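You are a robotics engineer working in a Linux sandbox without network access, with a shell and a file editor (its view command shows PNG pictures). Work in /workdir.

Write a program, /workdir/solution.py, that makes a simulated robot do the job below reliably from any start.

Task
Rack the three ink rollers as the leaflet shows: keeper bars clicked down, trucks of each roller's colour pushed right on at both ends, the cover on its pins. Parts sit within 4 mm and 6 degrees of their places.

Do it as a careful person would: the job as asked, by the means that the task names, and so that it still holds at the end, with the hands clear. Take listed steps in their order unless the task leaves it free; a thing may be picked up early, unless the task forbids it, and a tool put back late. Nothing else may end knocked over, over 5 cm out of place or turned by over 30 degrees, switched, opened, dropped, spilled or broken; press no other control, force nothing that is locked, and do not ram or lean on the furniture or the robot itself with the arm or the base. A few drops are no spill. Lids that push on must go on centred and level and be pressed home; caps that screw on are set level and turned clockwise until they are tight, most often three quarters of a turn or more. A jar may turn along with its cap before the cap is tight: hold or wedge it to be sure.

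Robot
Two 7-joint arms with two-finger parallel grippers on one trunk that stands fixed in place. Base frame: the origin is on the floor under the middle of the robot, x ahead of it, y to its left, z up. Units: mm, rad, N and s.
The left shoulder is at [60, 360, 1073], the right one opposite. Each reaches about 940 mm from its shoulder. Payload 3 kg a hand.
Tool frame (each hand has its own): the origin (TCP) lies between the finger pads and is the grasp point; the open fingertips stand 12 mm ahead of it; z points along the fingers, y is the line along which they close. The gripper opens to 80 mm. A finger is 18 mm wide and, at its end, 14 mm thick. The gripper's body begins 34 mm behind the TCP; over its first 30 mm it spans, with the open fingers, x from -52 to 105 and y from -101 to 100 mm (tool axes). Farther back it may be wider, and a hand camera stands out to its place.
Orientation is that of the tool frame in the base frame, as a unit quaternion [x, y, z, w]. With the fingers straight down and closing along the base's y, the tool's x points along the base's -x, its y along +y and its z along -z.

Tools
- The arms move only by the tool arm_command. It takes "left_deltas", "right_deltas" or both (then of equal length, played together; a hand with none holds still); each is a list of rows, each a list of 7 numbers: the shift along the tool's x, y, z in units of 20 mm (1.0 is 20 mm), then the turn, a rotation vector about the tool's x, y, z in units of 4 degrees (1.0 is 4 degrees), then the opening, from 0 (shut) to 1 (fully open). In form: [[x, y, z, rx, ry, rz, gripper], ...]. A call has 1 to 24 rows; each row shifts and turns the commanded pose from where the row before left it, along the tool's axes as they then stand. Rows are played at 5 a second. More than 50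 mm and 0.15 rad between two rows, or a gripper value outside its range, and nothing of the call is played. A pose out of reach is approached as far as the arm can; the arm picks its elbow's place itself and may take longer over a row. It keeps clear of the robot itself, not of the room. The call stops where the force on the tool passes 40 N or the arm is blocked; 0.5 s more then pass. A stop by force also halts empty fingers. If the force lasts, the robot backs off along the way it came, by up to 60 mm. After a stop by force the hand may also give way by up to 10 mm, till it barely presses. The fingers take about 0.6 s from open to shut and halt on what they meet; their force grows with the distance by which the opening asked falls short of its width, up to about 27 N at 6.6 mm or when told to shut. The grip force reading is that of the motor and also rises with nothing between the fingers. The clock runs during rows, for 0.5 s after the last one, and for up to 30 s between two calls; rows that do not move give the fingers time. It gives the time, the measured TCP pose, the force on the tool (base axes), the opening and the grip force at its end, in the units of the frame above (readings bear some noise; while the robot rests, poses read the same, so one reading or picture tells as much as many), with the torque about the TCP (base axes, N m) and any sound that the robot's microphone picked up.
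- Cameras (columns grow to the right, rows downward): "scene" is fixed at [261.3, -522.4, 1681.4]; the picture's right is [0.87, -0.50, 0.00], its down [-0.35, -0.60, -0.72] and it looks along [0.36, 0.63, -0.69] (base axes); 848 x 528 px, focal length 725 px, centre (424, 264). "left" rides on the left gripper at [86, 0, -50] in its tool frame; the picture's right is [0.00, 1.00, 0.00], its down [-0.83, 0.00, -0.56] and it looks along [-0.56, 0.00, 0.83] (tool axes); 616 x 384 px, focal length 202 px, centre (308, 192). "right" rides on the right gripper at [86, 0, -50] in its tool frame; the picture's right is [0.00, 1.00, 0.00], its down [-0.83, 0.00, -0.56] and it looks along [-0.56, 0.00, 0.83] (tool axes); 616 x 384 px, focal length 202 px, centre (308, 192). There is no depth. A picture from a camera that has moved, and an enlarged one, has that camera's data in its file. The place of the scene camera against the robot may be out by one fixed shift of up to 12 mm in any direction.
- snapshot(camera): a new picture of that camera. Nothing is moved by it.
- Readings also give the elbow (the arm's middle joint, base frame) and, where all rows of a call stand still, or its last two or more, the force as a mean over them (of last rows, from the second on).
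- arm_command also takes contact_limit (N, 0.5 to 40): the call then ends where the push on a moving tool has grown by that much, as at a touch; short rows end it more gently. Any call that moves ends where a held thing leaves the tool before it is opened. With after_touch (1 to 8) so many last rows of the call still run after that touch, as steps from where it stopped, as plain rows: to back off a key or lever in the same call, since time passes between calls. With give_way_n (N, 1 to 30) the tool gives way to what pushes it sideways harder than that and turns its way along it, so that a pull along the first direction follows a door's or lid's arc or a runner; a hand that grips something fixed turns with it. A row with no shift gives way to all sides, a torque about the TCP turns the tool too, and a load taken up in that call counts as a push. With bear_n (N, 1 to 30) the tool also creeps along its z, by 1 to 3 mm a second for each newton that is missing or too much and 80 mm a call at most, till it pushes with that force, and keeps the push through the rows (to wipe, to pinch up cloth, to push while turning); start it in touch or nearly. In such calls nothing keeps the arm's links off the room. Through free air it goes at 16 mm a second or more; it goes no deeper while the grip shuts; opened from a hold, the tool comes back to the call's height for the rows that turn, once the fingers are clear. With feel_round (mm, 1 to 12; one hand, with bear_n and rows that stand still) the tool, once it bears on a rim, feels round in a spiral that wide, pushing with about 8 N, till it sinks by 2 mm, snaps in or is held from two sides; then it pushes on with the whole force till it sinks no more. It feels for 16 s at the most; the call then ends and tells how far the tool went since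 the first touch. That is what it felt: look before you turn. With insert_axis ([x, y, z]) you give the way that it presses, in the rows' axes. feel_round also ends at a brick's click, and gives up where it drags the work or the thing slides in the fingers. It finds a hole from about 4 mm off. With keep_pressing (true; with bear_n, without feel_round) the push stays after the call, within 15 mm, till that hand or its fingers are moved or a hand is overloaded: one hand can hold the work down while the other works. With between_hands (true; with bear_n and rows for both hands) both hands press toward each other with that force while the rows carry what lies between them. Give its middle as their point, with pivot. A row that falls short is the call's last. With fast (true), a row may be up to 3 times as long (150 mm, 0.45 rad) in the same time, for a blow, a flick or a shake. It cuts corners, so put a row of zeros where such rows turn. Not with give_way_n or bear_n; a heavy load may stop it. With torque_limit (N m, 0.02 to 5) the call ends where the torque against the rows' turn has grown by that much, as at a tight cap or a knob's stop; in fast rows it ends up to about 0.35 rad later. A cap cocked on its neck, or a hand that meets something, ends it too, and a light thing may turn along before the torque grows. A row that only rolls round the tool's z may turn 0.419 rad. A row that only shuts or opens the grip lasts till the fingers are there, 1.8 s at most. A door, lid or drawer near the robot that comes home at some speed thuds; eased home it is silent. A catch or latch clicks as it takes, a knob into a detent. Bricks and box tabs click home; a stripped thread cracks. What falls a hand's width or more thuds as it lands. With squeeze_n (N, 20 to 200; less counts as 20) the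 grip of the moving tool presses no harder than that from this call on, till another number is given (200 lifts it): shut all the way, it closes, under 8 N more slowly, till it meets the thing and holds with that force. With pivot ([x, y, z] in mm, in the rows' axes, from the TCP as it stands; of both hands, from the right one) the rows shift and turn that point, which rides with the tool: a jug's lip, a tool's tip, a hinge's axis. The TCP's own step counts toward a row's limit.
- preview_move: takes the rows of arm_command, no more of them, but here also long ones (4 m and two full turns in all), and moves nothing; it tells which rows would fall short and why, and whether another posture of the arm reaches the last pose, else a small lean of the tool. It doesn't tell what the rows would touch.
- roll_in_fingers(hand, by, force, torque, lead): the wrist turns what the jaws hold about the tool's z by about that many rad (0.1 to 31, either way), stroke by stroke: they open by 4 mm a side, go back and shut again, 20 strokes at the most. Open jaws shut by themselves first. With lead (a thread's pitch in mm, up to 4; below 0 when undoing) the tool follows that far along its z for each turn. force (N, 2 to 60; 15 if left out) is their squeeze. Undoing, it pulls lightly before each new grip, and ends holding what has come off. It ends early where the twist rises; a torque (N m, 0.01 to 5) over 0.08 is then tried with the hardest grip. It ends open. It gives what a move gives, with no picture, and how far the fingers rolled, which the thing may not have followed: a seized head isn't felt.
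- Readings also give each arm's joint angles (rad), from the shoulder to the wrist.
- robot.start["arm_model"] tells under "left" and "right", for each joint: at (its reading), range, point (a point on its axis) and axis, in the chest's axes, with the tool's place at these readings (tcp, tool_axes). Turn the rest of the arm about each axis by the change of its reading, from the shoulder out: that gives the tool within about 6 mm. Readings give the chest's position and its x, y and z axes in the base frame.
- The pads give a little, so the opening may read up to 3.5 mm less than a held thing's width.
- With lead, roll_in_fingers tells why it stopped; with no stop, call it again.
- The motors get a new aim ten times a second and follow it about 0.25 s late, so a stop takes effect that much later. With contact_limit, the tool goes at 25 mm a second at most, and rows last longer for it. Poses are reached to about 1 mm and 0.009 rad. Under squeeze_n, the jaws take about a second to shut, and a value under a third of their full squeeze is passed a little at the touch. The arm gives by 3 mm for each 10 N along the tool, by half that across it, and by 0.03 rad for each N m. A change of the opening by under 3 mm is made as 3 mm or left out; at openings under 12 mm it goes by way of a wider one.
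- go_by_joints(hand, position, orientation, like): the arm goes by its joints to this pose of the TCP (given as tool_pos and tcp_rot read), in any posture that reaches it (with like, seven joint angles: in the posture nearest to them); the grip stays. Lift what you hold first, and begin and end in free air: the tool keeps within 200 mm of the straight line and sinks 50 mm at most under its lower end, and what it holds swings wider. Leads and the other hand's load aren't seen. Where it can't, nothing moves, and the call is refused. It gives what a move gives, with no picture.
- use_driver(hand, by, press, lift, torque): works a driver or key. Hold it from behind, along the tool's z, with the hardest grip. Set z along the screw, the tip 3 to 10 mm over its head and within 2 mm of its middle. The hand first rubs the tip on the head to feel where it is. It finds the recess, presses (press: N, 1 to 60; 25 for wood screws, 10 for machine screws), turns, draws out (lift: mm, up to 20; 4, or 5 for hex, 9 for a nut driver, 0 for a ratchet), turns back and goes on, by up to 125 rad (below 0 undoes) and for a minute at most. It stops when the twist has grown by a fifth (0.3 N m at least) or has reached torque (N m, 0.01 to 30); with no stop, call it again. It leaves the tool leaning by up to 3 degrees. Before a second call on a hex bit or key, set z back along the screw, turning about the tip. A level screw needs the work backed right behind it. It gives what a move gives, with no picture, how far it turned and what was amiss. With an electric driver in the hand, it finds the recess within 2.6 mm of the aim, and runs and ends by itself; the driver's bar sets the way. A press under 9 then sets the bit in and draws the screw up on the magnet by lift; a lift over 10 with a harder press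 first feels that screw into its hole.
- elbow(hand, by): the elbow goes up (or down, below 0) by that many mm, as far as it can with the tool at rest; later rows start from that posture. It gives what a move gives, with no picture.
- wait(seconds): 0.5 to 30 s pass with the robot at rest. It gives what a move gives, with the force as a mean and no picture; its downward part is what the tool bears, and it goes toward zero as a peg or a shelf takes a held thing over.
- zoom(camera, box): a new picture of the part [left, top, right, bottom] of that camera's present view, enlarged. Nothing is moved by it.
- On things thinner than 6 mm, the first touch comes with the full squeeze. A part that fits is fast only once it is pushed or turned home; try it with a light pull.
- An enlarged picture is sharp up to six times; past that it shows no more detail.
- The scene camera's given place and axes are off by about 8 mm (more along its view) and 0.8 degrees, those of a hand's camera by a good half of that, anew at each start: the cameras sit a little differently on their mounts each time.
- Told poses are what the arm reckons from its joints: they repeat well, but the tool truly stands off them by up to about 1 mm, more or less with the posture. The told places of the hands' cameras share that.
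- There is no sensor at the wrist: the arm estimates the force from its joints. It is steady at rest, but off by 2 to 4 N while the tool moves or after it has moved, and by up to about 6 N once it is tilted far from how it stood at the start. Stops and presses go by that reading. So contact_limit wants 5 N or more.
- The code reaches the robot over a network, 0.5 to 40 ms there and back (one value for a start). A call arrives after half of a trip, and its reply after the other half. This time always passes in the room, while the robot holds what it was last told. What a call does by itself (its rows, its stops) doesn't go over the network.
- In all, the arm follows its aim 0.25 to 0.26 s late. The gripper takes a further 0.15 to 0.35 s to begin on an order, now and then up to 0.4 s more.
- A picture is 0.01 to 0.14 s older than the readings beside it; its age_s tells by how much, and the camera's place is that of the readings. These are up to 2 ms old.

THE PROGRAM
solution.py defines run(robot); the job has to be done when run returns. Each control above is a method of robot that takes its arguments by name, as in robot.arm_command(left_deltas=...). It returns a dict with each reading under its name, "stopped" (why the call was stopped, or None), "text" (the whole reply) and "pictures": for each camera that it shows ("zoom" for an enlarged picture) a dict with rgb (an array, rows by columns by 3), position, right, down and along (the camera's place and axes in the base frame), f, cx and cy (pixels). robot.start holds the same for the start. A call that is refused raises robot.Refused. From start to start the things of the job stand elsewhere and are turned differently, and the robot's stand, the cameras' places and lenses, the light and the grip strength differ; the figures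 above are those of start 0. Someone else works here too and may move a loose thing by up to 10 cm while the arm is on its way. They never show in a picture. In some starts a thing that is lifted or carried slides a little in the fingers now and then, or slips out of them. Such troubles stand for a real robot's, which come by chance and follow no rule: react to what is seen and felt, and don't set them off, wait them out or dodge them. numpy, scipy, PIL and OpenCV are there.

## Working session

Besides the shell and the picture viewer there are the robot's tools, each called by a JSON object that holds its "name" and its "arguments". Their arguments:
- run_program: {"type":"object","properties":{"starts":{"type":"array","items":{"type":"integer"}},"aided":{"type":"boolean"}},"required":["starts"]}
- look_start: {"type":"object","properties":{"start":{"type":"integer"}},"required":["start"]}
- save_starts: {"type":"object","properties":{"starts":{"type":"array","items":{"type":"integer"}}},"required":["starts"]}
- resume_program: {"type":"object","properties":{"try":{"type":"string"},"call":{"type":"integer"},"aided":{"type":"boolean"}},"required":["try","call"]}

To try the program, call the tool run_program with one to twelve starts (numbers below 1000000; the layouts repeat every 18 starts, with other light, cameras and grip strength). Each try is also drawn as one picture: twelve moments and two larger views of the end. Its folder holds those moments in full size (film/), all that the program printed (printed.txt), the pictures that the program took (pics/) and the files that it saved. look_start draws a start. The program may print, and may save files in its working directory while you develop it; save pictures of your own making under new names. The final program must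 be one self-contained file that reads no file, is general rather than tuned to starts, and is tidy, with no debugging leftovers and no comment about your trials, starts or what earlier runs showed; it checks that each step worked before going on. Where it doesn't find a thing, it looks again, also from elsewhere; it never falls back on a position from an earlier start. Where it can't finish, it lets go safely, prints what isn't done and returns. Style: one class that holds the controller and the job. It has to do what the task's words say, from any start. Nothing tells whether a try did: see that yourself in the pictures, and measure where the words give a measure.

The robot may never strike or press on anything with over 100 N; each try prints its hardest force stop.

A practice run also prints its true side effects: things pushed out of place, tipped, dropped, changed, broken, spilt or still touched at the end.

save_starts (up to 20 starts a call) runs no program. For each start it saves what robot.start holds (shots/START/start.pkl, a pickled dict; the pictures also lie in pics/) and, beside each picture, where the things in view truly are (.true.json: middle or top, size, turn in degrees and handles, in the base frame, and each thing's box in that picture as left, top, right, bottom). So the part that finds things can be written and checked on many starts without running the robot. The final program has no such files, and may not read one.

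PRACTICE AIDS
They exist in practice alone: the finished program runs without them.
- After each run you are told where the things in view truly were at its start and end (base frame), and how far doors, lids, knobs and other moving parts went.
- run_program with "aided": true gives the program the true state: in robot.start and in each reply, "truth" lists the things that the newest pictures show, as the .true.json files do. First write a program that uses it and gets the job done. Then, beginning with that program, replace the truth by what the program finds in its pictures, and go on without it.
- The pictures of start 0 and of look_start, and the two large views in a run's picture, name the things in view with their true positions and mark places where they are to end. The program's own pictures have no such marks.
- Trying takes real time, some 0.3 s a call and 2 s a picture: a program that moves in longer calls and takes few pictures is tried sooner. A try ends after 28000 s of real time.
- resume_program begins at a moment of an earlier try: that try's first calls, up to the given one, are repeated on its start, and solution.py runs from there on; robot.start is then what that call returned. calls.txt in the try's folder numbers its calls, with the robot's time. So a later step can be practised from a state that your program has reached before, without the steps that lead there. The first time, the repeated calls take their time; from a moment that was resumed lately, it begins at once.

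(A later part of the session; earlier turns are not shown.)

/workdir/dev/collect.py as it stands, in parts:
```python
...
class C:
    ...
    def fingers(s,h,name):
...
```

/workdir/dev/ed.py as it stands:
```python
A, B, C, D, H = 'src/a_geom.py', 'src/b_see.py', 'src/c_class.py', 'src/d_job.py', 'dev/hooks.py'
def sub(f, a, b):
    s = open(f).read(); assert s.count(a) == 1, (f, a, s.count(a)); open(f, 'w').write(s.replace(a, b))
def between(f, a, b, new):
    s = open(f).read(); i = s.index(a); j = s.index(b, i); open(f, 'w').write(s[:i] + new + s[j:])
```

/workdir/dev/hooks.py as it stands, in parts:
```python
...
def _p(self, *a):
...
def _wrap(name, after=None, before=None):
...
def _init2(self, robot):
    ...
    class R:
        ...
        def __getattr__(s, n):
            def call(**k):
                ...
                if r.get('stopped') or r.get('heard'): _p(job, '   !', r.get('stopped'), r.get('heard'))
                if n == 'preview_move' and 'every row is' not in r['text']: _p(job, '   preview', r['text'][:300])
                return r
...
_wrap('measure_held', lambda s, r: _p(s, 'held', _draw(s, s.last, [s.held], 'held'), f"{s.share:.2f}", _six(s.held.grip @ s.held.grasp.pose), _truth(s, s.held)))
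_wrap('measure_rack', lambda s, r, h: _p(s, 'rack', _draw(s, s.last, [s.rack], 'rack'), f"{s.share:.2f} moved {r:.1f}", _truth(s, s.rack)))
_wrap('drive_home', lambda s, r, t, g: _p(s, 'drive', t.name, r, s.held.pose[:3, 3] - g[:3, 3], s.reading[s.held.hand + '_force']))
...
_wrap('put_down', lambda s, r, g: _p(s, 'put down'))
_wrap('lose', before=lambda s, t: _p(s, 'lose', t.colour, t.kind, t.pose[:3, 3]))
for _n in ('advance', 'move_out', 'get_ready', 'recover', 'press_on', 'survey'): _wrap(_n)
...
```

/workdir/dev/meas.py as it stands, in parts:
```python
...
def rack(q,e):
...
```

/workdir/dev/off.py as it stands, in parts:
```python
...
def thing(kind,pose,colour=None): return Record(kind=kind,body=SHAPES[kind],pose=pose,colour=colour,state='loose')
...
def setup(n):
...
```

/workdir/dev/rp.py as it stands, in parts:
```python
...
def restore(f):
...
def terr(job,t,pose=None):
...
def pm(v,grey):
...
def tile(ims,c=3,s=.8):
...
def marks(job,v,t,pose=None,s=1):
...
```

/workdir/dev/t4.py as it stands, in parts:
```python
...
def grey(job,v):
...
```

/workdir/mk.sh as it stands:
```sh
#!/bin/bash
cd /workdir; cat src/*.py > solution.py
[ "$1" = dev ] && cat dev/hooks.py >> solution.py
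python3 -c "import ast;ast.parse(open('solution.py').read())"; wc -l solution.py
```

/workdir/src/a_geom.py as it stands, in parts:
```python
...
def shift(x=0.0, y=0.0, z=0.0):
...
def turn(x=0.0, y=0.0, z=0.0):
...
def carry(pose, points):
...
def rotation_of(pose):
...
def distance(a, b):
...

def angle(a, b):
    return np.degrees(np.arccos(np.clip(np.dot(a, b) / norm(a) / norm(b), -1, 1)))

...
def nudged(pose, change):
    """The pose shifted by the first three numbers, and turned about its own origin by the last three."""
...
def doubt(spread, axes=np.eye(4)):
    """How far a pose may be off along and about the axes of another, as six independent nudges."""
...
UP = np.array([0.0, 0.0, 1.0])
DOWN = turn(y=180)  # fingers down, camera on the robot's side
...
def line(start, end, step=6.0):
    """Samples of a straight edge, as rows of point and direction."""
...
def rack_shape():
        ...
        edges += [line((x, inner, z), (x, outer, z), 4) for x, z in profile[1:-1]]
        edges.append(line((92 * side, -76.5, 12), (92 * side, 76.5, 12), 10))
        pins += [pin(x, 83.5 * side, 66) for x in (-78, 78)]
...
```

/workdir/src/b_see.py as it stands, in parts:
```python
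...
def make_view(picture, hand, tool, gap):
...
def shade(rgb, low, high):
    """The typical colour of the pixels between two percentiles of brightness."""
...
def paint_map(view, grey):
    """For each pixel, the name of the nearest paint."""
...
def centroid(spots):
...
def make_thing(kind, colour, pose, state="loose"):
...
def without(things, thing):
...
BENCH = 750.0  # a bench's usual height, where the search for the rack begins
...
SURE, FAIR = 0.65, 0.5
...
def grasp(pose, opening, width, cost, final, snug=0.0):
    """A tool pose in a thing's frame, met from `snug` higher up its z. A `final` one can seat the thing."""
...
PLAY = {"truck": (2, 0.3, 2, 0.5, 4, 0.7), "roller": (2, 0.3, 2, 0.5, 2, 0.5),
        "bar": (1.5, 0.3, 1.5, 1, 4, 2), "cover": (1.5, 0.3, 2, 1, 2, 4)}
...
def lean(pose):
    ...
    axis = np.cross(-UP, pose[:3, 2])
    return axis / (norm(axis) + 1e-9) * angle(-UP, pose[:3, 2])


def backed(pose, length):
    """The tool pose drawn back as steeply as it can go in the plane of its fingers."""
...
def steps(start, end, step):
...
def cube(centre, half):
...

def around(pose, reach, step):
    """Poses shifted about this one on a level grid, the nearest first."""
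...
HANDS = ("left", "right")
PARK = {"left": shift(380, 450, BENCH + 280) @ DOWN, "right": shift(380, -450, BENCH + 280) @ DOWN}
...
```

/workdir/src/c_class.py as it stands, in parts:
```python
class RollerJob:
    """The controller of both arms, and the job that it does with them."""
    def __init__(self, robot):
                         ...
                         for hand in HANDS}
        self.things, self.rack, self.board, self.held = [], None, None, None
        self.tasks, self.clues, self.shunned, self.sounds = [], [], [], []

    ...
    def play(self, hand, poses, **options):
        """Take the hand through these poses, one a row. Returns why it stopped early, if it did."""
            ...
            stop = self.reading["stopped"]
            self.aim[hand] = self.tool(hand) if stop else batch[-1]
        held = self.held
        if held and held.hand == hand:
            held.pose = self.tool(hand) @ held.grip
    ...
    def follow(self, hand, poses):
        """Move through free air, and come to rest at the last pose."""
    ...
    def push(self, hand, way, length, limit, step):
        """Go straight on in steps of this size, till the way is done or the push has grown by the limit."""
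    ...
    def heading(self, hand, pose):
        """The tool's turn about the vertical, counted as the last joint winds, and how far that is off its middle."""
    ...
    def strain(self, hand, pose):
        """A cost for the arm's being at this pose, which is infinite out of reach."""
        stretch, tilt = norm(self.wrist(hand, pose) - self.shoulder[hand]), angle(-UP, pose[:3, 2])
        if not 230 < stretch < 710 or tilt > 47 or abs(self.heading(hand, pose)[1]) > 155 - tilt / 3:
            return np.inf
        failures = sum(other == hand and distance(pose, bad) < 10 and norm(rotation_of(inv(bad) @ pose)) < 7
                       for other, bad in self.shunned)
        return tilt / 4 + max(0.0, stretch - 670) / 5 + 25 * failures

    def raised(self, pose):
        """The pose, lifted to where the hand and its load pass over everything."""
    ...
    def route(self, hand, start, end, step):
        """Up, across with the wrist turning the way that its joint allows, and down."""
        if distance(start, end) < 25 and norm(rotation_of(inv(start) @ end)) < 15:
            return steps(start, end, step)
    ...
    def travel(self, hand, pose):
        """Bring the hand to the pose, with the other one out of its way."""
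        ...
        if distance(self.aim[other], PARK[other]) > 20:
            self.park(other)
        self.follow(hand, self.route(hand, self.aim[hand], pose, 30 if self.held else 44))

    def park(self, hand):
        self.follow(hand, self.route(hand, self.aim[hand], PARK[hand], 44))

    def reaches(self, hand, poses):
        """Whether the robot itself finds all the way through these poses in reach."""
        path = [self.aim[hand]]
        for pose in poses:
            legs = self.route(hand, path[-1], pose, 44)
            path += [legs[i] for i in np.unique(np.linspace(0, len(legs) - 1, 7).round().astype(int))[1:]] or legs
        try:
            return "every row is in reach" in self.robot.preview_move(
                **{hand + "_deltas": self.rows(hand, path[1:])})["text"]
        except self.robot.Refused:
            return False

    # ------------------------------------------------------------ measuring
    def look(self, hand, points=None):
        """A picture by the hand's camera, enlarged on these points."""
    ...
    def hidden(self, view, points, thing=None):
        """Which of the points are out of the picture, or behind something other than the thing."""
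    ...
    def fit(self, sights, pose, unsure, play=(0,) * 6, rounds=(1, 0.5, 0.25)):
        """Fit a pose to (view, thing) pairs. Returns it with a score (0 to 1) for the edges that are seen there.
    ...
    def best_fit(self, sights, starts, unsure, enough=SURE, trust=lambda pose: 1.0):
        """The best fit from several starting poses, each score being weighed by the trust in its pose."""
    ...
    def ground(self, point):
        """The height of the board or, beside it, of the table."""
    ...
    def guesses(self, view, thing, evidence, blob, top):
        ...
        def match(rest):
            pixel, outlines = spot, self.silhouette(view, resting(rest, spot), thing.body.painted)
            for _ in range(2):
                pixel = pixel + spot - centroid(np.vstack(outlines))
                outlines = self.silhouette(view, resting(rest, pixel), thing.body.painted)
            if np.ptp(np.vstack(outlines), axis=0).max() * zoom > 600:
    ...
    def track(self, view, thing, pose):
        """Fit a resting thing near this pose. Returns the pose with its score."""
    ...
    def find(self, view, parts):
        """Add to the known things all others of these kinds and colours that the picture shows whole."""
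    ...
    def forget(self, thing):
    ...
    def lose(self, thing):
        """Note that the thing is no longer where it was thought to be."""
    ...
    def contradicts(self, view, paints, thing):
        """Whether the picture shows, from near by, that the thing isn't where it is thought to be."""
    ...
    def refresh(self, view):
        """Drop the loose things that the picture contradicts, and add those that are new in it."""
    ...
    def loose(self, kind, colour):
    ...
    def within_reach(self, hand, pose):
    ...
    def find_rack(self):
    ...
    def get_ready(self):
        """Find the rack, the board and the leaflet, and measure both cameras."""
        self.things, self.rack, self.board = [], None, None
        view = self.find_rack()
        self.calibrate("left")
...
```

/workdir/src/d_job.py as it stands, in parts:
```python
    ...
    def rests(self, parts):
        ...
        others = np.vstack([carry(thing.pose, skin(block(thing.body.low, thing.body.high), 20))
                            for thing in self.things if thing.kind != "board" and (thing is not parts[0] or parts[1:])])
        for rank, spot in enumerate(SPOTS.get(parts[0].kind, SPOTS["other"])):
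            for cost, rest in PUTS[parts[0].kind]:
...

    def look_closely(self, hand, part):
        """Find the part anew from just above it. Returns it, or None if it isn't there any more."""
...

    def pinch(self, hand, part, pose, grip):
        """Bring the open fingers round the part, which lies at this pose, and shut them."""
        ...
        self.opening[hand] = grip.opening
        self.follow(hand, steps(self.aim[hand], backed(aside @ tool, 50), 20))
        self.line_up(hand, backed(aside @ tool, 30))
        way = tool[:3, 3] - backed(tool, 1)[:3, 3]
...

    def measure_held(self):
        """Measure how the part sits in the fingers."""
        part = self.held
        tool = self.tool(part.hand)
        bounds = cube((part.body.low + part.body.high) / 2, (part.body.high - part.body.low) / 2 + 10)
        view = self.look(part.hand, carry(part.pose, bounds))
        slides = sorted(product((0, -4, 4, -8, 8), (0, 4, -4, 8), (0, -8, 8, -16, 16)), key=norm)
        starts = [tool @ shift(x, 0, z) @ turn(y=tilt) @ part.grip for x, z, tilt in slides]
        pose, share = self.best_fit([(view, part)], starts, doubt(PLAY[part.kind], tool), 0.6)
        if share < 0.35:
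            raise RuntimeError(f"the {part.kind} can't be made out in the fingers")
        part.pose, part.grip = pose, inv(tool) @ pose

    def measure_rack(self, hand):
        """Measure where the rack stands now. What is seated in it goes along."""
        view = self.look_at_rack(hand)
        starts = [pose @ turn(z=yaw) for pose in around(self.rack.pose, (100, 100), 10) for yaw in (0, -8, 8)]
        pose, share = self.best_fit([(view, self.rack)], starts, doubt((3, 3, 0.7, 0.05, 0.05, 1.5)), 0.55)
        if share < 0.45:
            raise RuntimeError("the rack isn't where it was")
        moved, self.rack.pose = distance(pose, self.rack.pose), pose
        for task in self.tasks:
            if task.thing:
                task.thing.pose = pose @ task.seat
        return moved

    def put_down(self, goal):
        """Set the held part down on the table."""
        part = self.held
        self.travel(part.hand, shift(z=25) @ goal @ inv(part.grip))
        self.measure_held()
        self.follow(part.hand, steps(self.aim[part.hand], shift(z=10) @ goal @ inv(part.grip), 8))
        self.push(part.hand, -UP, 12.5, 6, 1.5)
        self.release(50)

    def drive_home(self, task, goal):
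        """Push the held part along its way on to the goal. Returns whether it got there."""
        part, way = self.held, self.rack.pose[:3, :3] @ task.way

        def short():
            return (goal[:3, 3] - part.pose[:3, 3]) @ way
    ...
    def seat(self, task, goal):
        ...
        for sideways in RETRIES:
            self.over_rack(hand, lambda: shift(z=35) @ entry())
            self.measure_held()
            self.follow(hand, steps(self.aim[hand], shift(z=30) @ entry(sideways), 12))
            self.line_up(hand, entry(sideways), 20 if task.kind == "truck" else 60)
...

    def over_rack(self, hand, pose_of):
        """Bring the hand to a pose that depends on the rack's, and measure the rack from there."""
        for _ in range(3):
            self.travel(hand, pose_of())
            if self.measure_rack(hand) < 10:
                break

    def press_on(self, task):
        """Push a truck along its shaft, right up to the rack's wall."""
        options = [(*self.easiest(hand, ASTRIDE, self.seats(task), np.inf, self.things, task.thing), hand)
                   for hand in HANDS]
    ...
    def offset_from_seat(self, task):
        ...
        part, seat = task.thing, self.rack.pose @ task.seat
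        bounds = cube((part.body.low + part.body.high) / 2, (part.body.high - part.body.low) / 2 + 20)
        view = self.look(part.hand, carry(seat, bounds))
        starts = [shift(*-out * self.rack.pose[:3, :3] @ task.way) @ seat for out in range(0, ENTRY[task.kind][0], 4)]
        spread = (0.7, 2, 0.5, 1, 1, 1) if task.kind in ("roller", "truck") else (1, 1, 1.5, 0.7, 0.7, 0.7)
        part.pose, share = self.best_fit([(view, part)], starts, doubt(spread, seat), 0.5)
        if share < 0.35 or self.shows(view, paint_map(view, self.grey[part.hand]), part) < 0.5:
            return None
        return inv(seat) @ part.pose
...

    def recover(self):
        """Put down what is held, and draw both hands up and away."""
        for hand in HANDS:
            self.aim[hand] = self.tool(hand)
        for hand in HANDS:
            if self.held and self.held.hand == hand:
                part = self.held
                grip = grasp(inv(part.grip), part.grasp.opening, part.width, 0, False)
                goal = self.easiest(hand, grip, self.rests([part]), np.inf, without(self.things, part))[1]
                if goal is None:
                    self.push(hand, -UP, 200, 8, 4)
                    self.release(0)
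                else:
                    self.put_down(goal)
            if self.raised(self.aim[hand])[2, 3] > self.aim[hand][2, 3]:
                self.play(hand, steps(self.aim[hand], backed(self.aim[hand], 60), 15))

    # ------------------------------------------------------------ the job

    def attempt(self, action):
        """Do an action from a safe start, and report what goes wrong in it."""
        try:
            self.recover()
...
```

View /workdir/tmp/a.png

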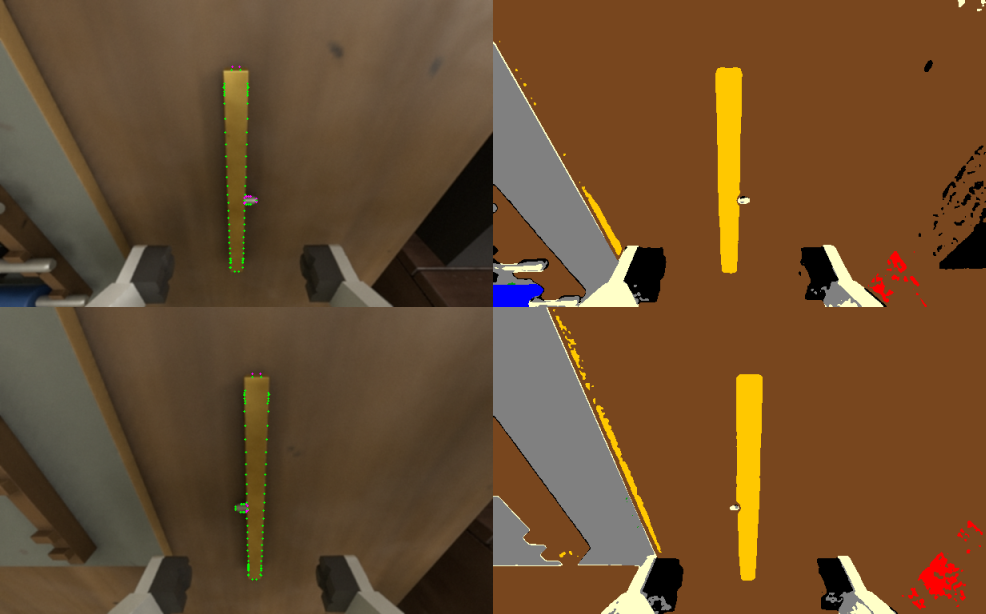

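```bash
cd /workdir; cat > /tmp/e6.py <<'EOF'
exec(open('dev/ed.py').read())
sub(C, '''            for _ in range(2):
                pixel = pixel + spot - centroid(np.vstack(outlines))
''', '''            for _ in range(3):
                pixel = pixel + 0.65 * (spot - centroid(np.vstack(outlines)))
''')
# moving
sub(C, '''            self.aim[hand] = self.tool(hand)
            raise RuntimeError(f"the {hand} hand didn't get where''', '''            self.aim[hand] = self.tool(hand)
            self.shunned.append((hand, poses[-1]))
            raise RuntimeError(f"the {hand} hand didn't get where''')
sub(C, "abs(self.heading(hand, pose)[1]) > 155 - tilt / 3:\n            return np.inf", "twist > 150 - tilt / 3:\n            return np.inf")
sub(C, '''angle(-UP, pose[:3, 2])
        if not 230 <''', '''angle(-UP, pose[:3, 2])
        twist = abs(self.heading(hand, pose)[1])
        if not 230 <''')
sub(C, "distance(pose, bad) < 10 and", "distance(pose, bad) < 70 and")
sub(C, "max(0.0, stretch - 670) / 5 + 25 * failures", "max(0.0, stretch - 670) / 5 + max(0.0, twist - 125) / 5 + 25 * failures")
sub(C, '''            self.park(other)
        self.follow(hand, self.route(hand, self.aim[hand], pose, 30 if self.held else 44))

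    def park(self, hand):
        self.follow(hand, self.route(hand, self.aim[hand], PARK[hand], 44))
''', '''            self.park(other)
        self.unwind(hand)
        self.follow(hand, self.route(hand, self.aim[hand], pose, 30 if self.held else 44))

    def park(self, hand):
        self.unwind(hand)
        self.follow(hand, self.route(hand, self.aim[hand], PARK[hand], 44))

    def unwind(self, hand):
        """If the shoulder's joints have wound up against each other, sort them out in free air."""
        first, _, third = self.reading[hand + "_joint angles"][:3]
        if first * third < 0 and min(abs(first), abs(third)) > 1.2:
            free = shift(420, 230 if hand == "left" else -230, BENCH + 300) @ DOWN
            self.play(hand, self.route(hand, self.aim[hand], free, 30))
            self.reading = self.robot.go_by_joints(hand=hand, position=free[:3, 3].tolist(), orientation=[0, 1, 0, 0],
                                                   like=list(self.robot.start[hand + "_joint angles"]))
            self.aim[hand] = self.tool(hand)
''')
sub(C, "        self.things, self.rack, self.board = [], None, None\n        view = self.find_rack()", "        self.things, self.rack, self.board = [], None, None\n        view = self.find_rack()")
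# handling
between(D, "    def look_closely(", "    def pinch(", '''    def vantage(self, hand, part, hover):
        """The hover pose or, if the part is hidden from there, one that looks down on it from another side."""
        points = carry(part.pose, part.body.edges[:, :3])
        above = [shift(*part.pose[:3, 3]) @ turn(z=yaw) @ DOWN @ shift(-50, 0, -130) for yaw in range(0, 360, 45)]
        for pose in [hover] + sorted(above, key=lambda pose: norm(rotation_of(inv(hover) @ pose))):
            view = make_view(self.robot.start["pictures"][hand], hand, pose, self.opening[hand])
            if self.strain(hand, pose) < np.inf and self.hidden(view, points, part).mean() < 0.4:
                return pose
        return hover

    def look_closely(self, hand, part):
        """Measure the part from just above it. Returns it, or None if it isn't there any more."""
        view = self.look(hand, bounds(part.body, part.pose, 22))
        pose, score = self.track(view, part, part.pose)
        if score > FAIR:
            part.pose = pose
        else:
            self.forget(part)
        self.refresh(view)
        for found in sorted(self.loose(part.kind, part.colour), key=lambda other: distance(other.pose, part.pose)):
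            if distance(found.pose, part.pose) < 20:
                return found
        self.lose(part)
        return None

    def approach(self, parts, task):
        """Bring a hand over one of the parts. Returns a plan that a close look and the robot's reach confirm."""
        plan = self.choose(parts, task)
        for _ in range(4):
            hand, hover = plan.hand, backed(plan.start @ plan.grasp.pose, 60)
            self.opening[hand] = 60.0
            self.travel(hand, self.vantage(hand, plan.part, hover))
            part = self.look_closely(hand, plan.part)
            if part is None:
                raise RuntimeError(f"the {plan.part.kind} isn't where it was")
            plan = self.choose([part], task)
            tools = [pose @ plan.grasp.pose for pose in (plan.start, plan.goal)]
            if plan.hand == hand and plan.part is part and close(backed(tools[0], 60), hover, 20, 20):
                if self.reaches(hand, tools):
                    return plan
                self.shunned.append((hand, tools[self.reaches(hand, tools[:1])]))
                plan = self.choose([part], task)
        raise RuntimeError(f"no way to take the {plan.part.kind} held up")

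''')
sub(D, "        self.follow(hand, steps(self.aim[hand], backed(aside @ tool, 50), 20))\n", "        self.follow(hand, self.route(hand, self.aim[hand], backed(aside @ tool, 50), 20))\n")
sub(C, "if distance(start, end) < 25 and norm(rotation_of(inv(start) @ end)) < 15:", "if close(start, end, 32, 21):")
sub(C, '''other == hand and distance(pose, bad) < 70 and norm(rotation_of(inv(bad) @ pose)) < 7
                       for other, bad in self.shunned)''', '''other == hand and close(pose, bad, 70, 7) for other, bad in self.shunned)''')
sub(A, "def angle(a, b):", '''def close(a, b, length, degrees):
    return distance(a, b) < length and norm(rotation_of(inv(a) @ b)) < degrees


def angle(a, b):''')
sub(B, "def around(pose, reach, step):", '''def bounds(body, pose, margin):
    return carry(pose, cube((body.low + body.high) / 2, (body.high - body.low) / 2 + margin))


def around(pose, reach, step):''')
between(D, "    def measure_held(", "    def drive_home(", '''    def measure_held(self):
        """Measure how the part sits in the fingers."""
        part = self.held
        tool, meant = self.tool(part.hand), inv(part.grasp.pose)
        view = self.look(part.hand, bounds(part.body, tool @ meant, 16))
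        tilts = (0, -5, 5) if part.kind == "roller" else (0, -8, 8, -16, 16)
        slides = sorted(product((0, -4, 4, -8, 8, -12, 12), (0, 4, -4, 8), tilts), key=norm)
        starts = [tool @ part.grip] + [tool @ shift(x, 0, z) @ turn(y=tilt) @ meant for x, z, tilt in slides[1:]]
        pose, score = self.best_fit([(view, part)], starts, doubt(PLAY[part.kind], tool), 0.55,
                                    lambda fitted: close(fitted, tool @ meant, 14, 1.8 * tilts[-1]))
        if score < 0.38:
            raise RuntimeError(f"the {part.kind} can't be made out in the fingers")
        part.pose, part.grip = pose, inv(tool) @ pose

    def measure_rack(self, hand, reach=12, step=6):
        """Measure where the rack stands now, within the reach. What is seated in it goes along."""
        view = self.look(hand, bounds(self.rack.body, self.rack.pose, reach + 12))
        starts = [pose @ turn(z=yaw) for pose in around(self.rack.pose, (reach, reach), step)
                  for yaw in (0, -step * 0.6, step * 0.6)]
        pose, score = self.best_fit([(view, self.rack)], starts, doubt((step / 2, step / 2, 0.7, 0.05, 0.05, step / 4)), 0.55)
        self.rack_lost = score < 0.42
        if self.rack_lost:
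            raise RuntimeError("the rack isn't where it was")
        moved, self.rack.pose = distance(pose, self.rack.pose), pose
        for task in self.tasks:
            if task.thing:
                task.thing.pose = pose @ task.seat
        return moved

    def put_down(self, goal):
        """Set the held part down on the table, feeling for anything that may lie there."""
        part = self.held
        self.travel(part.hand, shift(z=50) @ goal @ inv(part.grip))
        if self.push(part.hand, -UP, 38, 8, 3) and part.pose[2, 3] > goal[2, 3] + 14:
            self.clues.append(goal[:3, 3])
            raise RuntimeError(f"something lies where the {part.kind} was to be put down")
        self.push(part.hand, -UP, 20, 6, 1.5)
        self.release(50)
        axis = part.pose[:3, np.abs(part.pose[2, :3]).argmax()]
        part.pose = nudged(part.pose, np.r_[0, 0, 0, np.degrees(np.cross(axis * np.sign(axis[2]), UP))])
        part.pose[2, 3] += self.ground(part.pose[:3, 3]) - carry(part.pose, part.body.points)[:, 2].min()

''')
sub(D, '''                            for thing in self.things if thing.kind != "board" and (thing is not parts[0] or parts[1:])])''',
 '''                            for thing in self.things if thing.kind != "board" and (thing is not parts[0] or parts[1:])]
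                           + self.clues)''')
sub(D, '''            self.over_rack(hand, lambda: shift(z=35) @ entry())
            self.measure_held()
''', '''            self.over_rack(hand, lambda: shift(z=35) @ entry())
''')
between(D, "    def over_rack(", "    def press_on(", '''    def over_rack(self, hand, pose_of):
        """Bring the hand to a pose that depends on the rack's, and measure its load and the rack from there."""
        for _ in range(3):
            self.travel(hand, pose_of())
            if self.held:
                self.measure_held()
            if self.measure_rack(hand) < 10:
                break

''')
between(D, "        bounds = cube((part.body.low + part.body.high) / 2, (part.body.high - part.body.low) / 2 + 20)", "        starts = [shift(*-out", "        view = self.look(part.hand, bounds(part.body, seat, 20))\n")
sub(D, '''        part.pose, share = self.best_fit([(view, part)], starts, doubt(spread, seat), 0.5)
        if share < 0.35 or self.shows(view, paint_map(view, self.grey[part.hand]), part) < 0.5:
''', '''        part.pose, score = self.best_fit([(view, part)], starts, doubt(spread, seat), FAIR)
        if score < 0.35 or self.contradicts(view, paint_map(view, self.grey[part.hand]), part):
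''')
between(D, "    def recover(", "    # ------------------------------------------------------------ the job", '''    def recover(self):
        """Draw both hands up, put down what is held, and find the rack if it is lost."""
        for hand in HANDS:
            self.aim[hand] = self.tool(hand)
            if self.raised(self.aim[hand])[2, 3] > self.aim[hand][2, 3]:
                self.play(hand, steps(self.aim[hand], backed(self.aim[hand], 60), 15))
        if self.held:
            part = self.held
            goal = self.easiest(part.hand, part.grasp, self.rests([part]), np.inf, without(self.things, part))[1]
            part.grip = inv(part.grasp.pose)
            if goal is None:
                self.push(part.hand, -UP, 200, 8, 4)
                self.release(50)
                self.lose(part)
            else:
                self.put_down(goal)
        if self.rack_lost:
            self.opening["left"] = 80.0
            self.travel("left", self.within_reach("left", shift(*self.rack.pose[:3, 3] + 260 * UP) @ DOWN))
            self.measure_rack("left", 120, 15)

''')
sub(C, "self.things, self.rack, self.board, self.held = [], None, None, None\n", "self.things, self.rack, self.board, self.held, self.rack_lost = [], None, None, None, False\n")
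sub(A, '''        edges.append(line((92 * side, -76.5, 12), (92 * side, 76.5, 12), 10))''', '''        edges += [line((92 * side, -76.5, 12), (92 * side, 76.5, 12), 10), line((-92, outer, 0), (92, outer, 0), 6)]''')
sub(H, "lambda s, r, h: _p(s, 'rack', _draw", "lambda s, r, h, *a: _p(s, 'rack', _draw")
sub(H, "_wrap('lose',", "_wrap('travel', lambda s, r, h, p: abs(s.reading[h + '_joint angles'][2]) > .8 and _p(s, '   joints', h, np.array(s.reading[h + '_joint angles'])))\n_wrap('lose',")
sub(H, "                if n == 'preview_move'", "                if n == 'go_by_joints': _p(job, '   unwound', np.array(r[k['hand'] + '_joint angles']))\n                if n == 'preview_move'")
EOF
python3 /tmp/e6.py; ./mk.sh dev; cat > /tmp/v.py <<'EOF'
exec(open('dev/rp.py').read())
ims=[]
for f in sorted(glob.glob('runs/018_start54/s*_rack.pkl')+glob.glob('runs/018_start60/s*_rack.pkl')+glob.glob('runs/018_start71/s09*_rack.pkl')):
    job,v=restore(f); U=doubt((3,3,.7,.05,.05,1.5)); t=job.rack
    p,s=job.fit([(v,t)],t.pose,U); 
    b=t.body; t.body=Record(**{**vars(b),'edges':b.edges[b.edges[:,2]>0.1]}); p0,s0=job.fit([(v,t)],t.pose,U); t.body=b
    print(f[14:-9],job.held.kind if job.held else '-',v.hand[0],terr(job,t,p0).round(1),round(s0,2),terr(job,t,p).round(1),round(s,2),terr(job,job.held).round(1) if job.held else '')
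    if job.held and job.held.kind=='truck': ims.append(marks(job,v,t,p))
tile(ims[::3][:4],2,1)
EOF
python3 /tmp/v.py
```

```text
1570 solution.py
54/s009 roller l [-0.1  0.  -0.2] 0.75 [-0.2  0.1 -0.2] 0.76 [ 0.3 -0.3  1. ]
54/s013 roller l [ 0.1  0.  -0. ] 0.71 [ 0.   0.1 -0. ] 0.71 [ 0.7 -0.6  2. ]
54/s017 roller l [-0.1  0.   0.1] 0.84 [-0.1  0.1  0.1] 0.84 [ 0.7 -0.4  1.1]
54/s021 roller l [ 0.  -0.  -0.1] 0.74 [ 0.  -0.  -0.1] 0.78 [ 0.3 -0.6  2.8]
54/s025 bar l [ 0.4  0.  -0.3] 0.7 [ 0.4  0.  -0.3] 0.7 [0.1 0.1 0.2]
54/s030 bar l [-0.5 -0.1 -0.4] 0.76 [-0.5 -0.1 -0.4] 0.76 [-0.3 -0.3  0.2]
54/s034 truck l [ 0.2  0.  -0. ] 0.76 [ 0.3 -0.  -0. ] 0.7 [-0.2 -0.5  0.4]
54/s036 - l [ 0.5 -0.1 -0.1] 0.62 [ 0.5 -0.1 -0.1] 0.63 
54/s039 truck l [-0.3 -0.1  0.1] 0.62 [ 0.8 -0.2  0.8] 0.53 [ 0.1  0.5 -0.2]
54/s041 - l [-0.1 -0.1  0.5] 0.59 [-0.  -0.   0.1] 0.49 
54/s046 truck l [ 0.4 -0.   0.7] 0.79 [0.4 0.1 0.6] 0.67 [0.4 0.6 0.5]
54/s048 - l [ 0.1 -0.5  0.8] 0.72 [ 0.1 -0.4  0.8] 0.51 
54/s051 truck r [-0.4  0.   0.7] 0.74 [-0.8 -0.5  0.8] 0.69 [ 0.1  1.4 -2.6]
54/s053 - r [-0.5  0.1  0.3] 0.63 [-0.5  0.   0.3] 0.61 
54/s056 truck r [-0.6 -0.1  0.4] 0.66 [-0.5 -0.1  0.2] 0.51 [-0.   0.5 -2.3]
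54/s058 - r [-0.1 -0.   0.8] 0.56 [-1.3  1.9  1.3] 0.17 
54/s063 truck r [-0.1 -0.   0.7] 0.88 [-0.1 -0.1  0.7] 0.76 [0.6 0.7 1.1]
54/s065 - r [-0.3  0.1  0.6] 0.7 [ 0.8  3.5 -0.2] 0.28 
54/s067 - l [-0.1 -0.   0.3] 0.77 [-0.2  0.1  0.3] 0.67 
54/s069 - l [-0.   0.2  0.7] 0.56 [-0.   0.2  0. ] 0.58 
54/s071 - l [-0.1 -0.2 -0.1] 0.72 [-0.1 -0.2 -0.1] 0.75 
54/s076 cover l [-0.8 -0.3  0. ] 0.79 [-0.4 -0.2 -0.2] 0.79 [-0.2  0.1  2.5]
60/s007 roller l [-0.2 -0.2 -0.2] 0.77 [-0.2 -0.2 -0.2] 0.77 [-0.5  0.3  0.4]
60/s011 roller l [-0.1 -0.2 -0.1] 0.78 [-0.1 -0.2 -0.1] 0.78 [0.1 1.8 3.2]
60/s015 roller l [-0.2  0.3 -0.1] 0.83 [-0.2  0.3 -0.1] 0.83 [ 0.2 -0.4 -0.4]
60/s017 roller l [-0.1 -0.1  0.1] 0.86 [-0.1 -0.1  0.1] 0.86 [0.2 1.2 4.6]
60/s021 bar l [ 0.1 -0.3 -0.1] 0.74 [ 0.1 -0.3 -0.1] 0.74 [0.5 0.6 0.9]
60/s025 bar l [ 0.1 -0.1 -0.1] 0.73 [ 0.1 -0.1 -0.1] 0.73 [ 0.  -0.8  0.5]
71/s093 truck l [ 0.3 -0.9  1.4] 0.54 [-0.3 -0.9  1.6] 0.45 [ 0.9 -0.8 -0.1]
71/s095 - l [-0.  -1.   1.1] 0.59 [-0.  -1.2  1.3] 0.46 
71/s098 truck l [ 0.3 -1.1  0.7] 0.64 [ 0.7 -3.4  0.2] 0.33 [ 0.9 -1.4  0.4]
```

View /workdir/tmp/a.png

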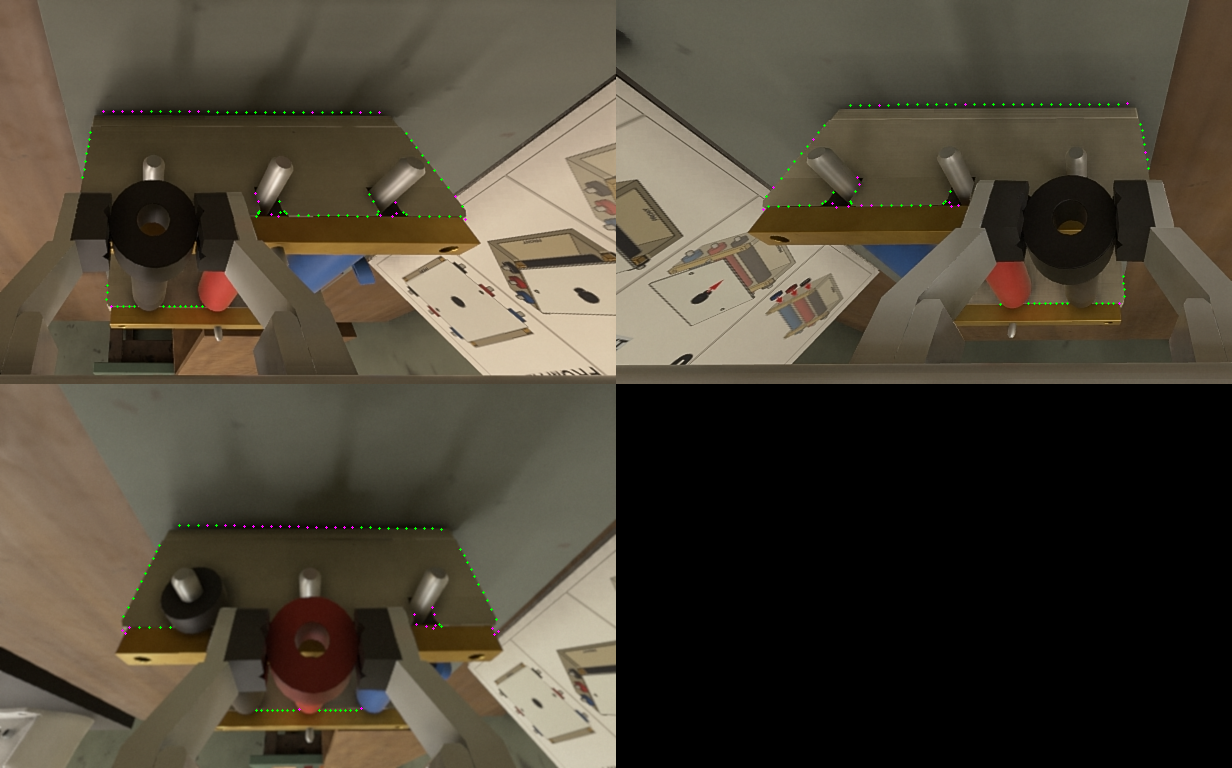

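```bash
cd /workdir; cat > /tmp/e7.py <<'EOF'
exec(open('dev/ed.py').read())
sub(A, '''        edges += [line((92 * side, -76.5, 12), (92 * side, 76.5, 12), 10), line((-92, outer, 0), (92, outer, 0), 6)]''', '''        edges.append(line((92 * side, -76.5, 12), (92 * side, 76.5, 12), 10))''')
EOF
python3 /tmp/e7.py; ./mk.sh dev; grep -n "share" src/c_class.py src/d_job.py | cut -c1-170; cat > /tmp/v.py <<'EOF'
exec(open('dev/rp.py').read())
# calibration scores
for n in range(18,36):
    d,V,job=setup(n); r=make_thing('rack','pale',shift(*d['rack']),'fixed'); job.things=[r]
    o=[]
    for h,ks,fs in(('left',('L0','L1','L2'),('Lf0','Lf1')),('right',('R0','R1'),('Rf0','Rf1'))):
        f=[(V[k],V[k].fingers) for k in fs]; m=job.mount[h]
        a=job.fit(f,np.eye(4),doubt(0),(2,2,3,.1,.1,.3))[1]; job.mount[h]=m
        b=job.fit([(V[ks[0]],r)],r.pose,doubt((5,5,4,.3,.3,2)))[1]
        p,_=job.fit([(V[k],r) for k in ks],r.pose,doubt((3,3,3,.1,.1,.5)))
        o+=[a,b,min(job.fit([(V[k],r)],p,doubt(0),rounds=())[1] for k in ks)]
    job.board=None; job.rack=None; job.things=[]; job.grey={'left':shade(V['wide'].rgb,94,99)/np.exp((0.55,0.5,0.48))}; job.clues=[]
    _t=RollerJob.track; sc=[]
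    def tr(s,v,t,p): r=_t(s,v,t,p); sc.append(round(float(r[1]),2)); return r
    RollerJob.track=tr; f=job.find(V['wide'],[('rack','pale')]); RollerJob.track=_t
    job.rack=f[0]; bd=make_thing('board','grey',None,'fixed')
    s=job.best_fit([(V['wide'],bd)],around(r.pose@shift(45),(100,100),20),doubt((8,8,.5,.1,.1,2)),.7)
    print(n,np.round(o,2),sc,(f[0].pose[:3,3]-d['rack']).round(),'board',round(s[1],2))
EOF
python3 /tmp/v.py
```

```text
1570 solution.py
src/c_class.py:484:        pose, share = self.best_fit(sights[:1], starts, doubt((5, 5, 4, 0.3, 0.3, 2)), 0.55)
src/c_class.py:486:            pose, share = self.fit(sights + fingers, pose, doubt((3, 3, 3, 0.1, 0.1, 0.5)),
src/c_class.py:494:        board.pose, share = self.best_fit([(view, board)], around(self.rack.pose @ shift(45), (100, 100), 20),
src/c_class.py:496:        if share < 0.5:
src/c_class.py:516:            leaflet.pose, share = self.best_fit([(view, leaflet)], starts, doubt((8, 12, 3, 0.2, 3, 1.5)), 0.8)
src/c_class.py:519:            if share > 0.6 and order:Traceback (most recent call last):
  File "/tmp/v.py", line 16, in <module>
    job.rack=f[0]; bd=make_thing('board','grey',None,'fixed')
             ~^^^
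IndexError: list index out of range
```

```bash
cd /workdir; sed -i 's/^    job.rack=f\[0\];/    job.rack=r;/; s/(f\[0\].pose\[:3,3\]-d\[.rack.\]).round()/[(x.pose[:3,3]-d["rack"]).round() for x in f]/' /tmp/v.py; python3 /tmp/v.py
```

```text
18 [0.96 0.86 0.88 0.94 0.84 0.83] [] [] board 0.82
19 [0.93 0.77 0.83 0.97 0.83 0.82] [] [] board 0.91
20 [0.96 0.85 0.89 0.94 0.81 0.86] [] [] board 0.86
21 [0.95 0.82 0.86 0.95 0.77 0.82] [] [] board 0.86
22 [0.93 0.79 0.86 0.98 0.81 0.85] [] [] board 0.83
23 [0.93 0.84 0.88 0.96 0.8  0.82] [] [] board 0.88
24 [0.92 0.76 0.81 0.98 0.8  0.83] [] [] board 0.75
25 [0.96 0.85 0.85 0.97 0.81 0.84] [] [] board 0.77
26 [0.95 0.8  0.89 0.96 0.85 0.85] [] [] board 0.85
27 [0.93 0.78 0.77 0.98 0.84 0.83] [] [] board 0.84
28 [0.9  0.83 0.88 0.96 0.79 0.85] [] [] board 0.75
29 [0.96 0.82 0.86 0.96 0.78 0.76] [] [] board 0.83
30 [0.93 0.82 0.82 0.96 0.73 0.72] [] [] board 0.88
31 [0.96 0.87 0.87 0.98 0.82 0.78] [] [] board 0.72
32 [0.95 0.86 0.89 0.96 0.77 0.81] [] [] board 0.91
33 [0.95 0.81 0.81 0.96 0.81 0.85] [] [] board 0.88
34 [0.96 0.83 0.82 0.96 0.79 0.76] [] [] board 0.84
35 [0.9  0.88 0.87 0.98 0.84 0.85] [] [] board 0.79
```

```bash
cd /workdir; cat > /tmp/v2.py <<'EOF'
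exec(open('dev/rp.py').read())
d,V,job=setup(18); job.board=None; job.rack=None; job.things=[]; job.clues=[]
job.grey={'left':shade(V['wide'].rgb,94,99)/np.exp((0.55,0.5,0.48))}
_g=RollerJob.guesses
def g(s,v,t,e,b,top):
    r=_g(s,v,t,e,b,top); print(b.sum(),top,[(round(a,2),(p[:3,3]-d['rack']).round()) for a,p in r]); return r
RollerJob.guesses=g
job.find(V['wide'],[('rack','pale')])
tile([V['wide'].rgb.astype('u1'),pm(V['wide'],job.grey['left'])],2,.8); print(job.grey)
EOF
python3 /tmp/v2.py | head
```

```text
20165 750.0 []
20165 710.0 []
20165 790.0 []
11387 750.0 []
11387 710.0 []
11387 790.0 []
232 750.0 []
232 710.0 []
232 790.0 []
{'left': array([113.08, 112.21, 100.86])}
```

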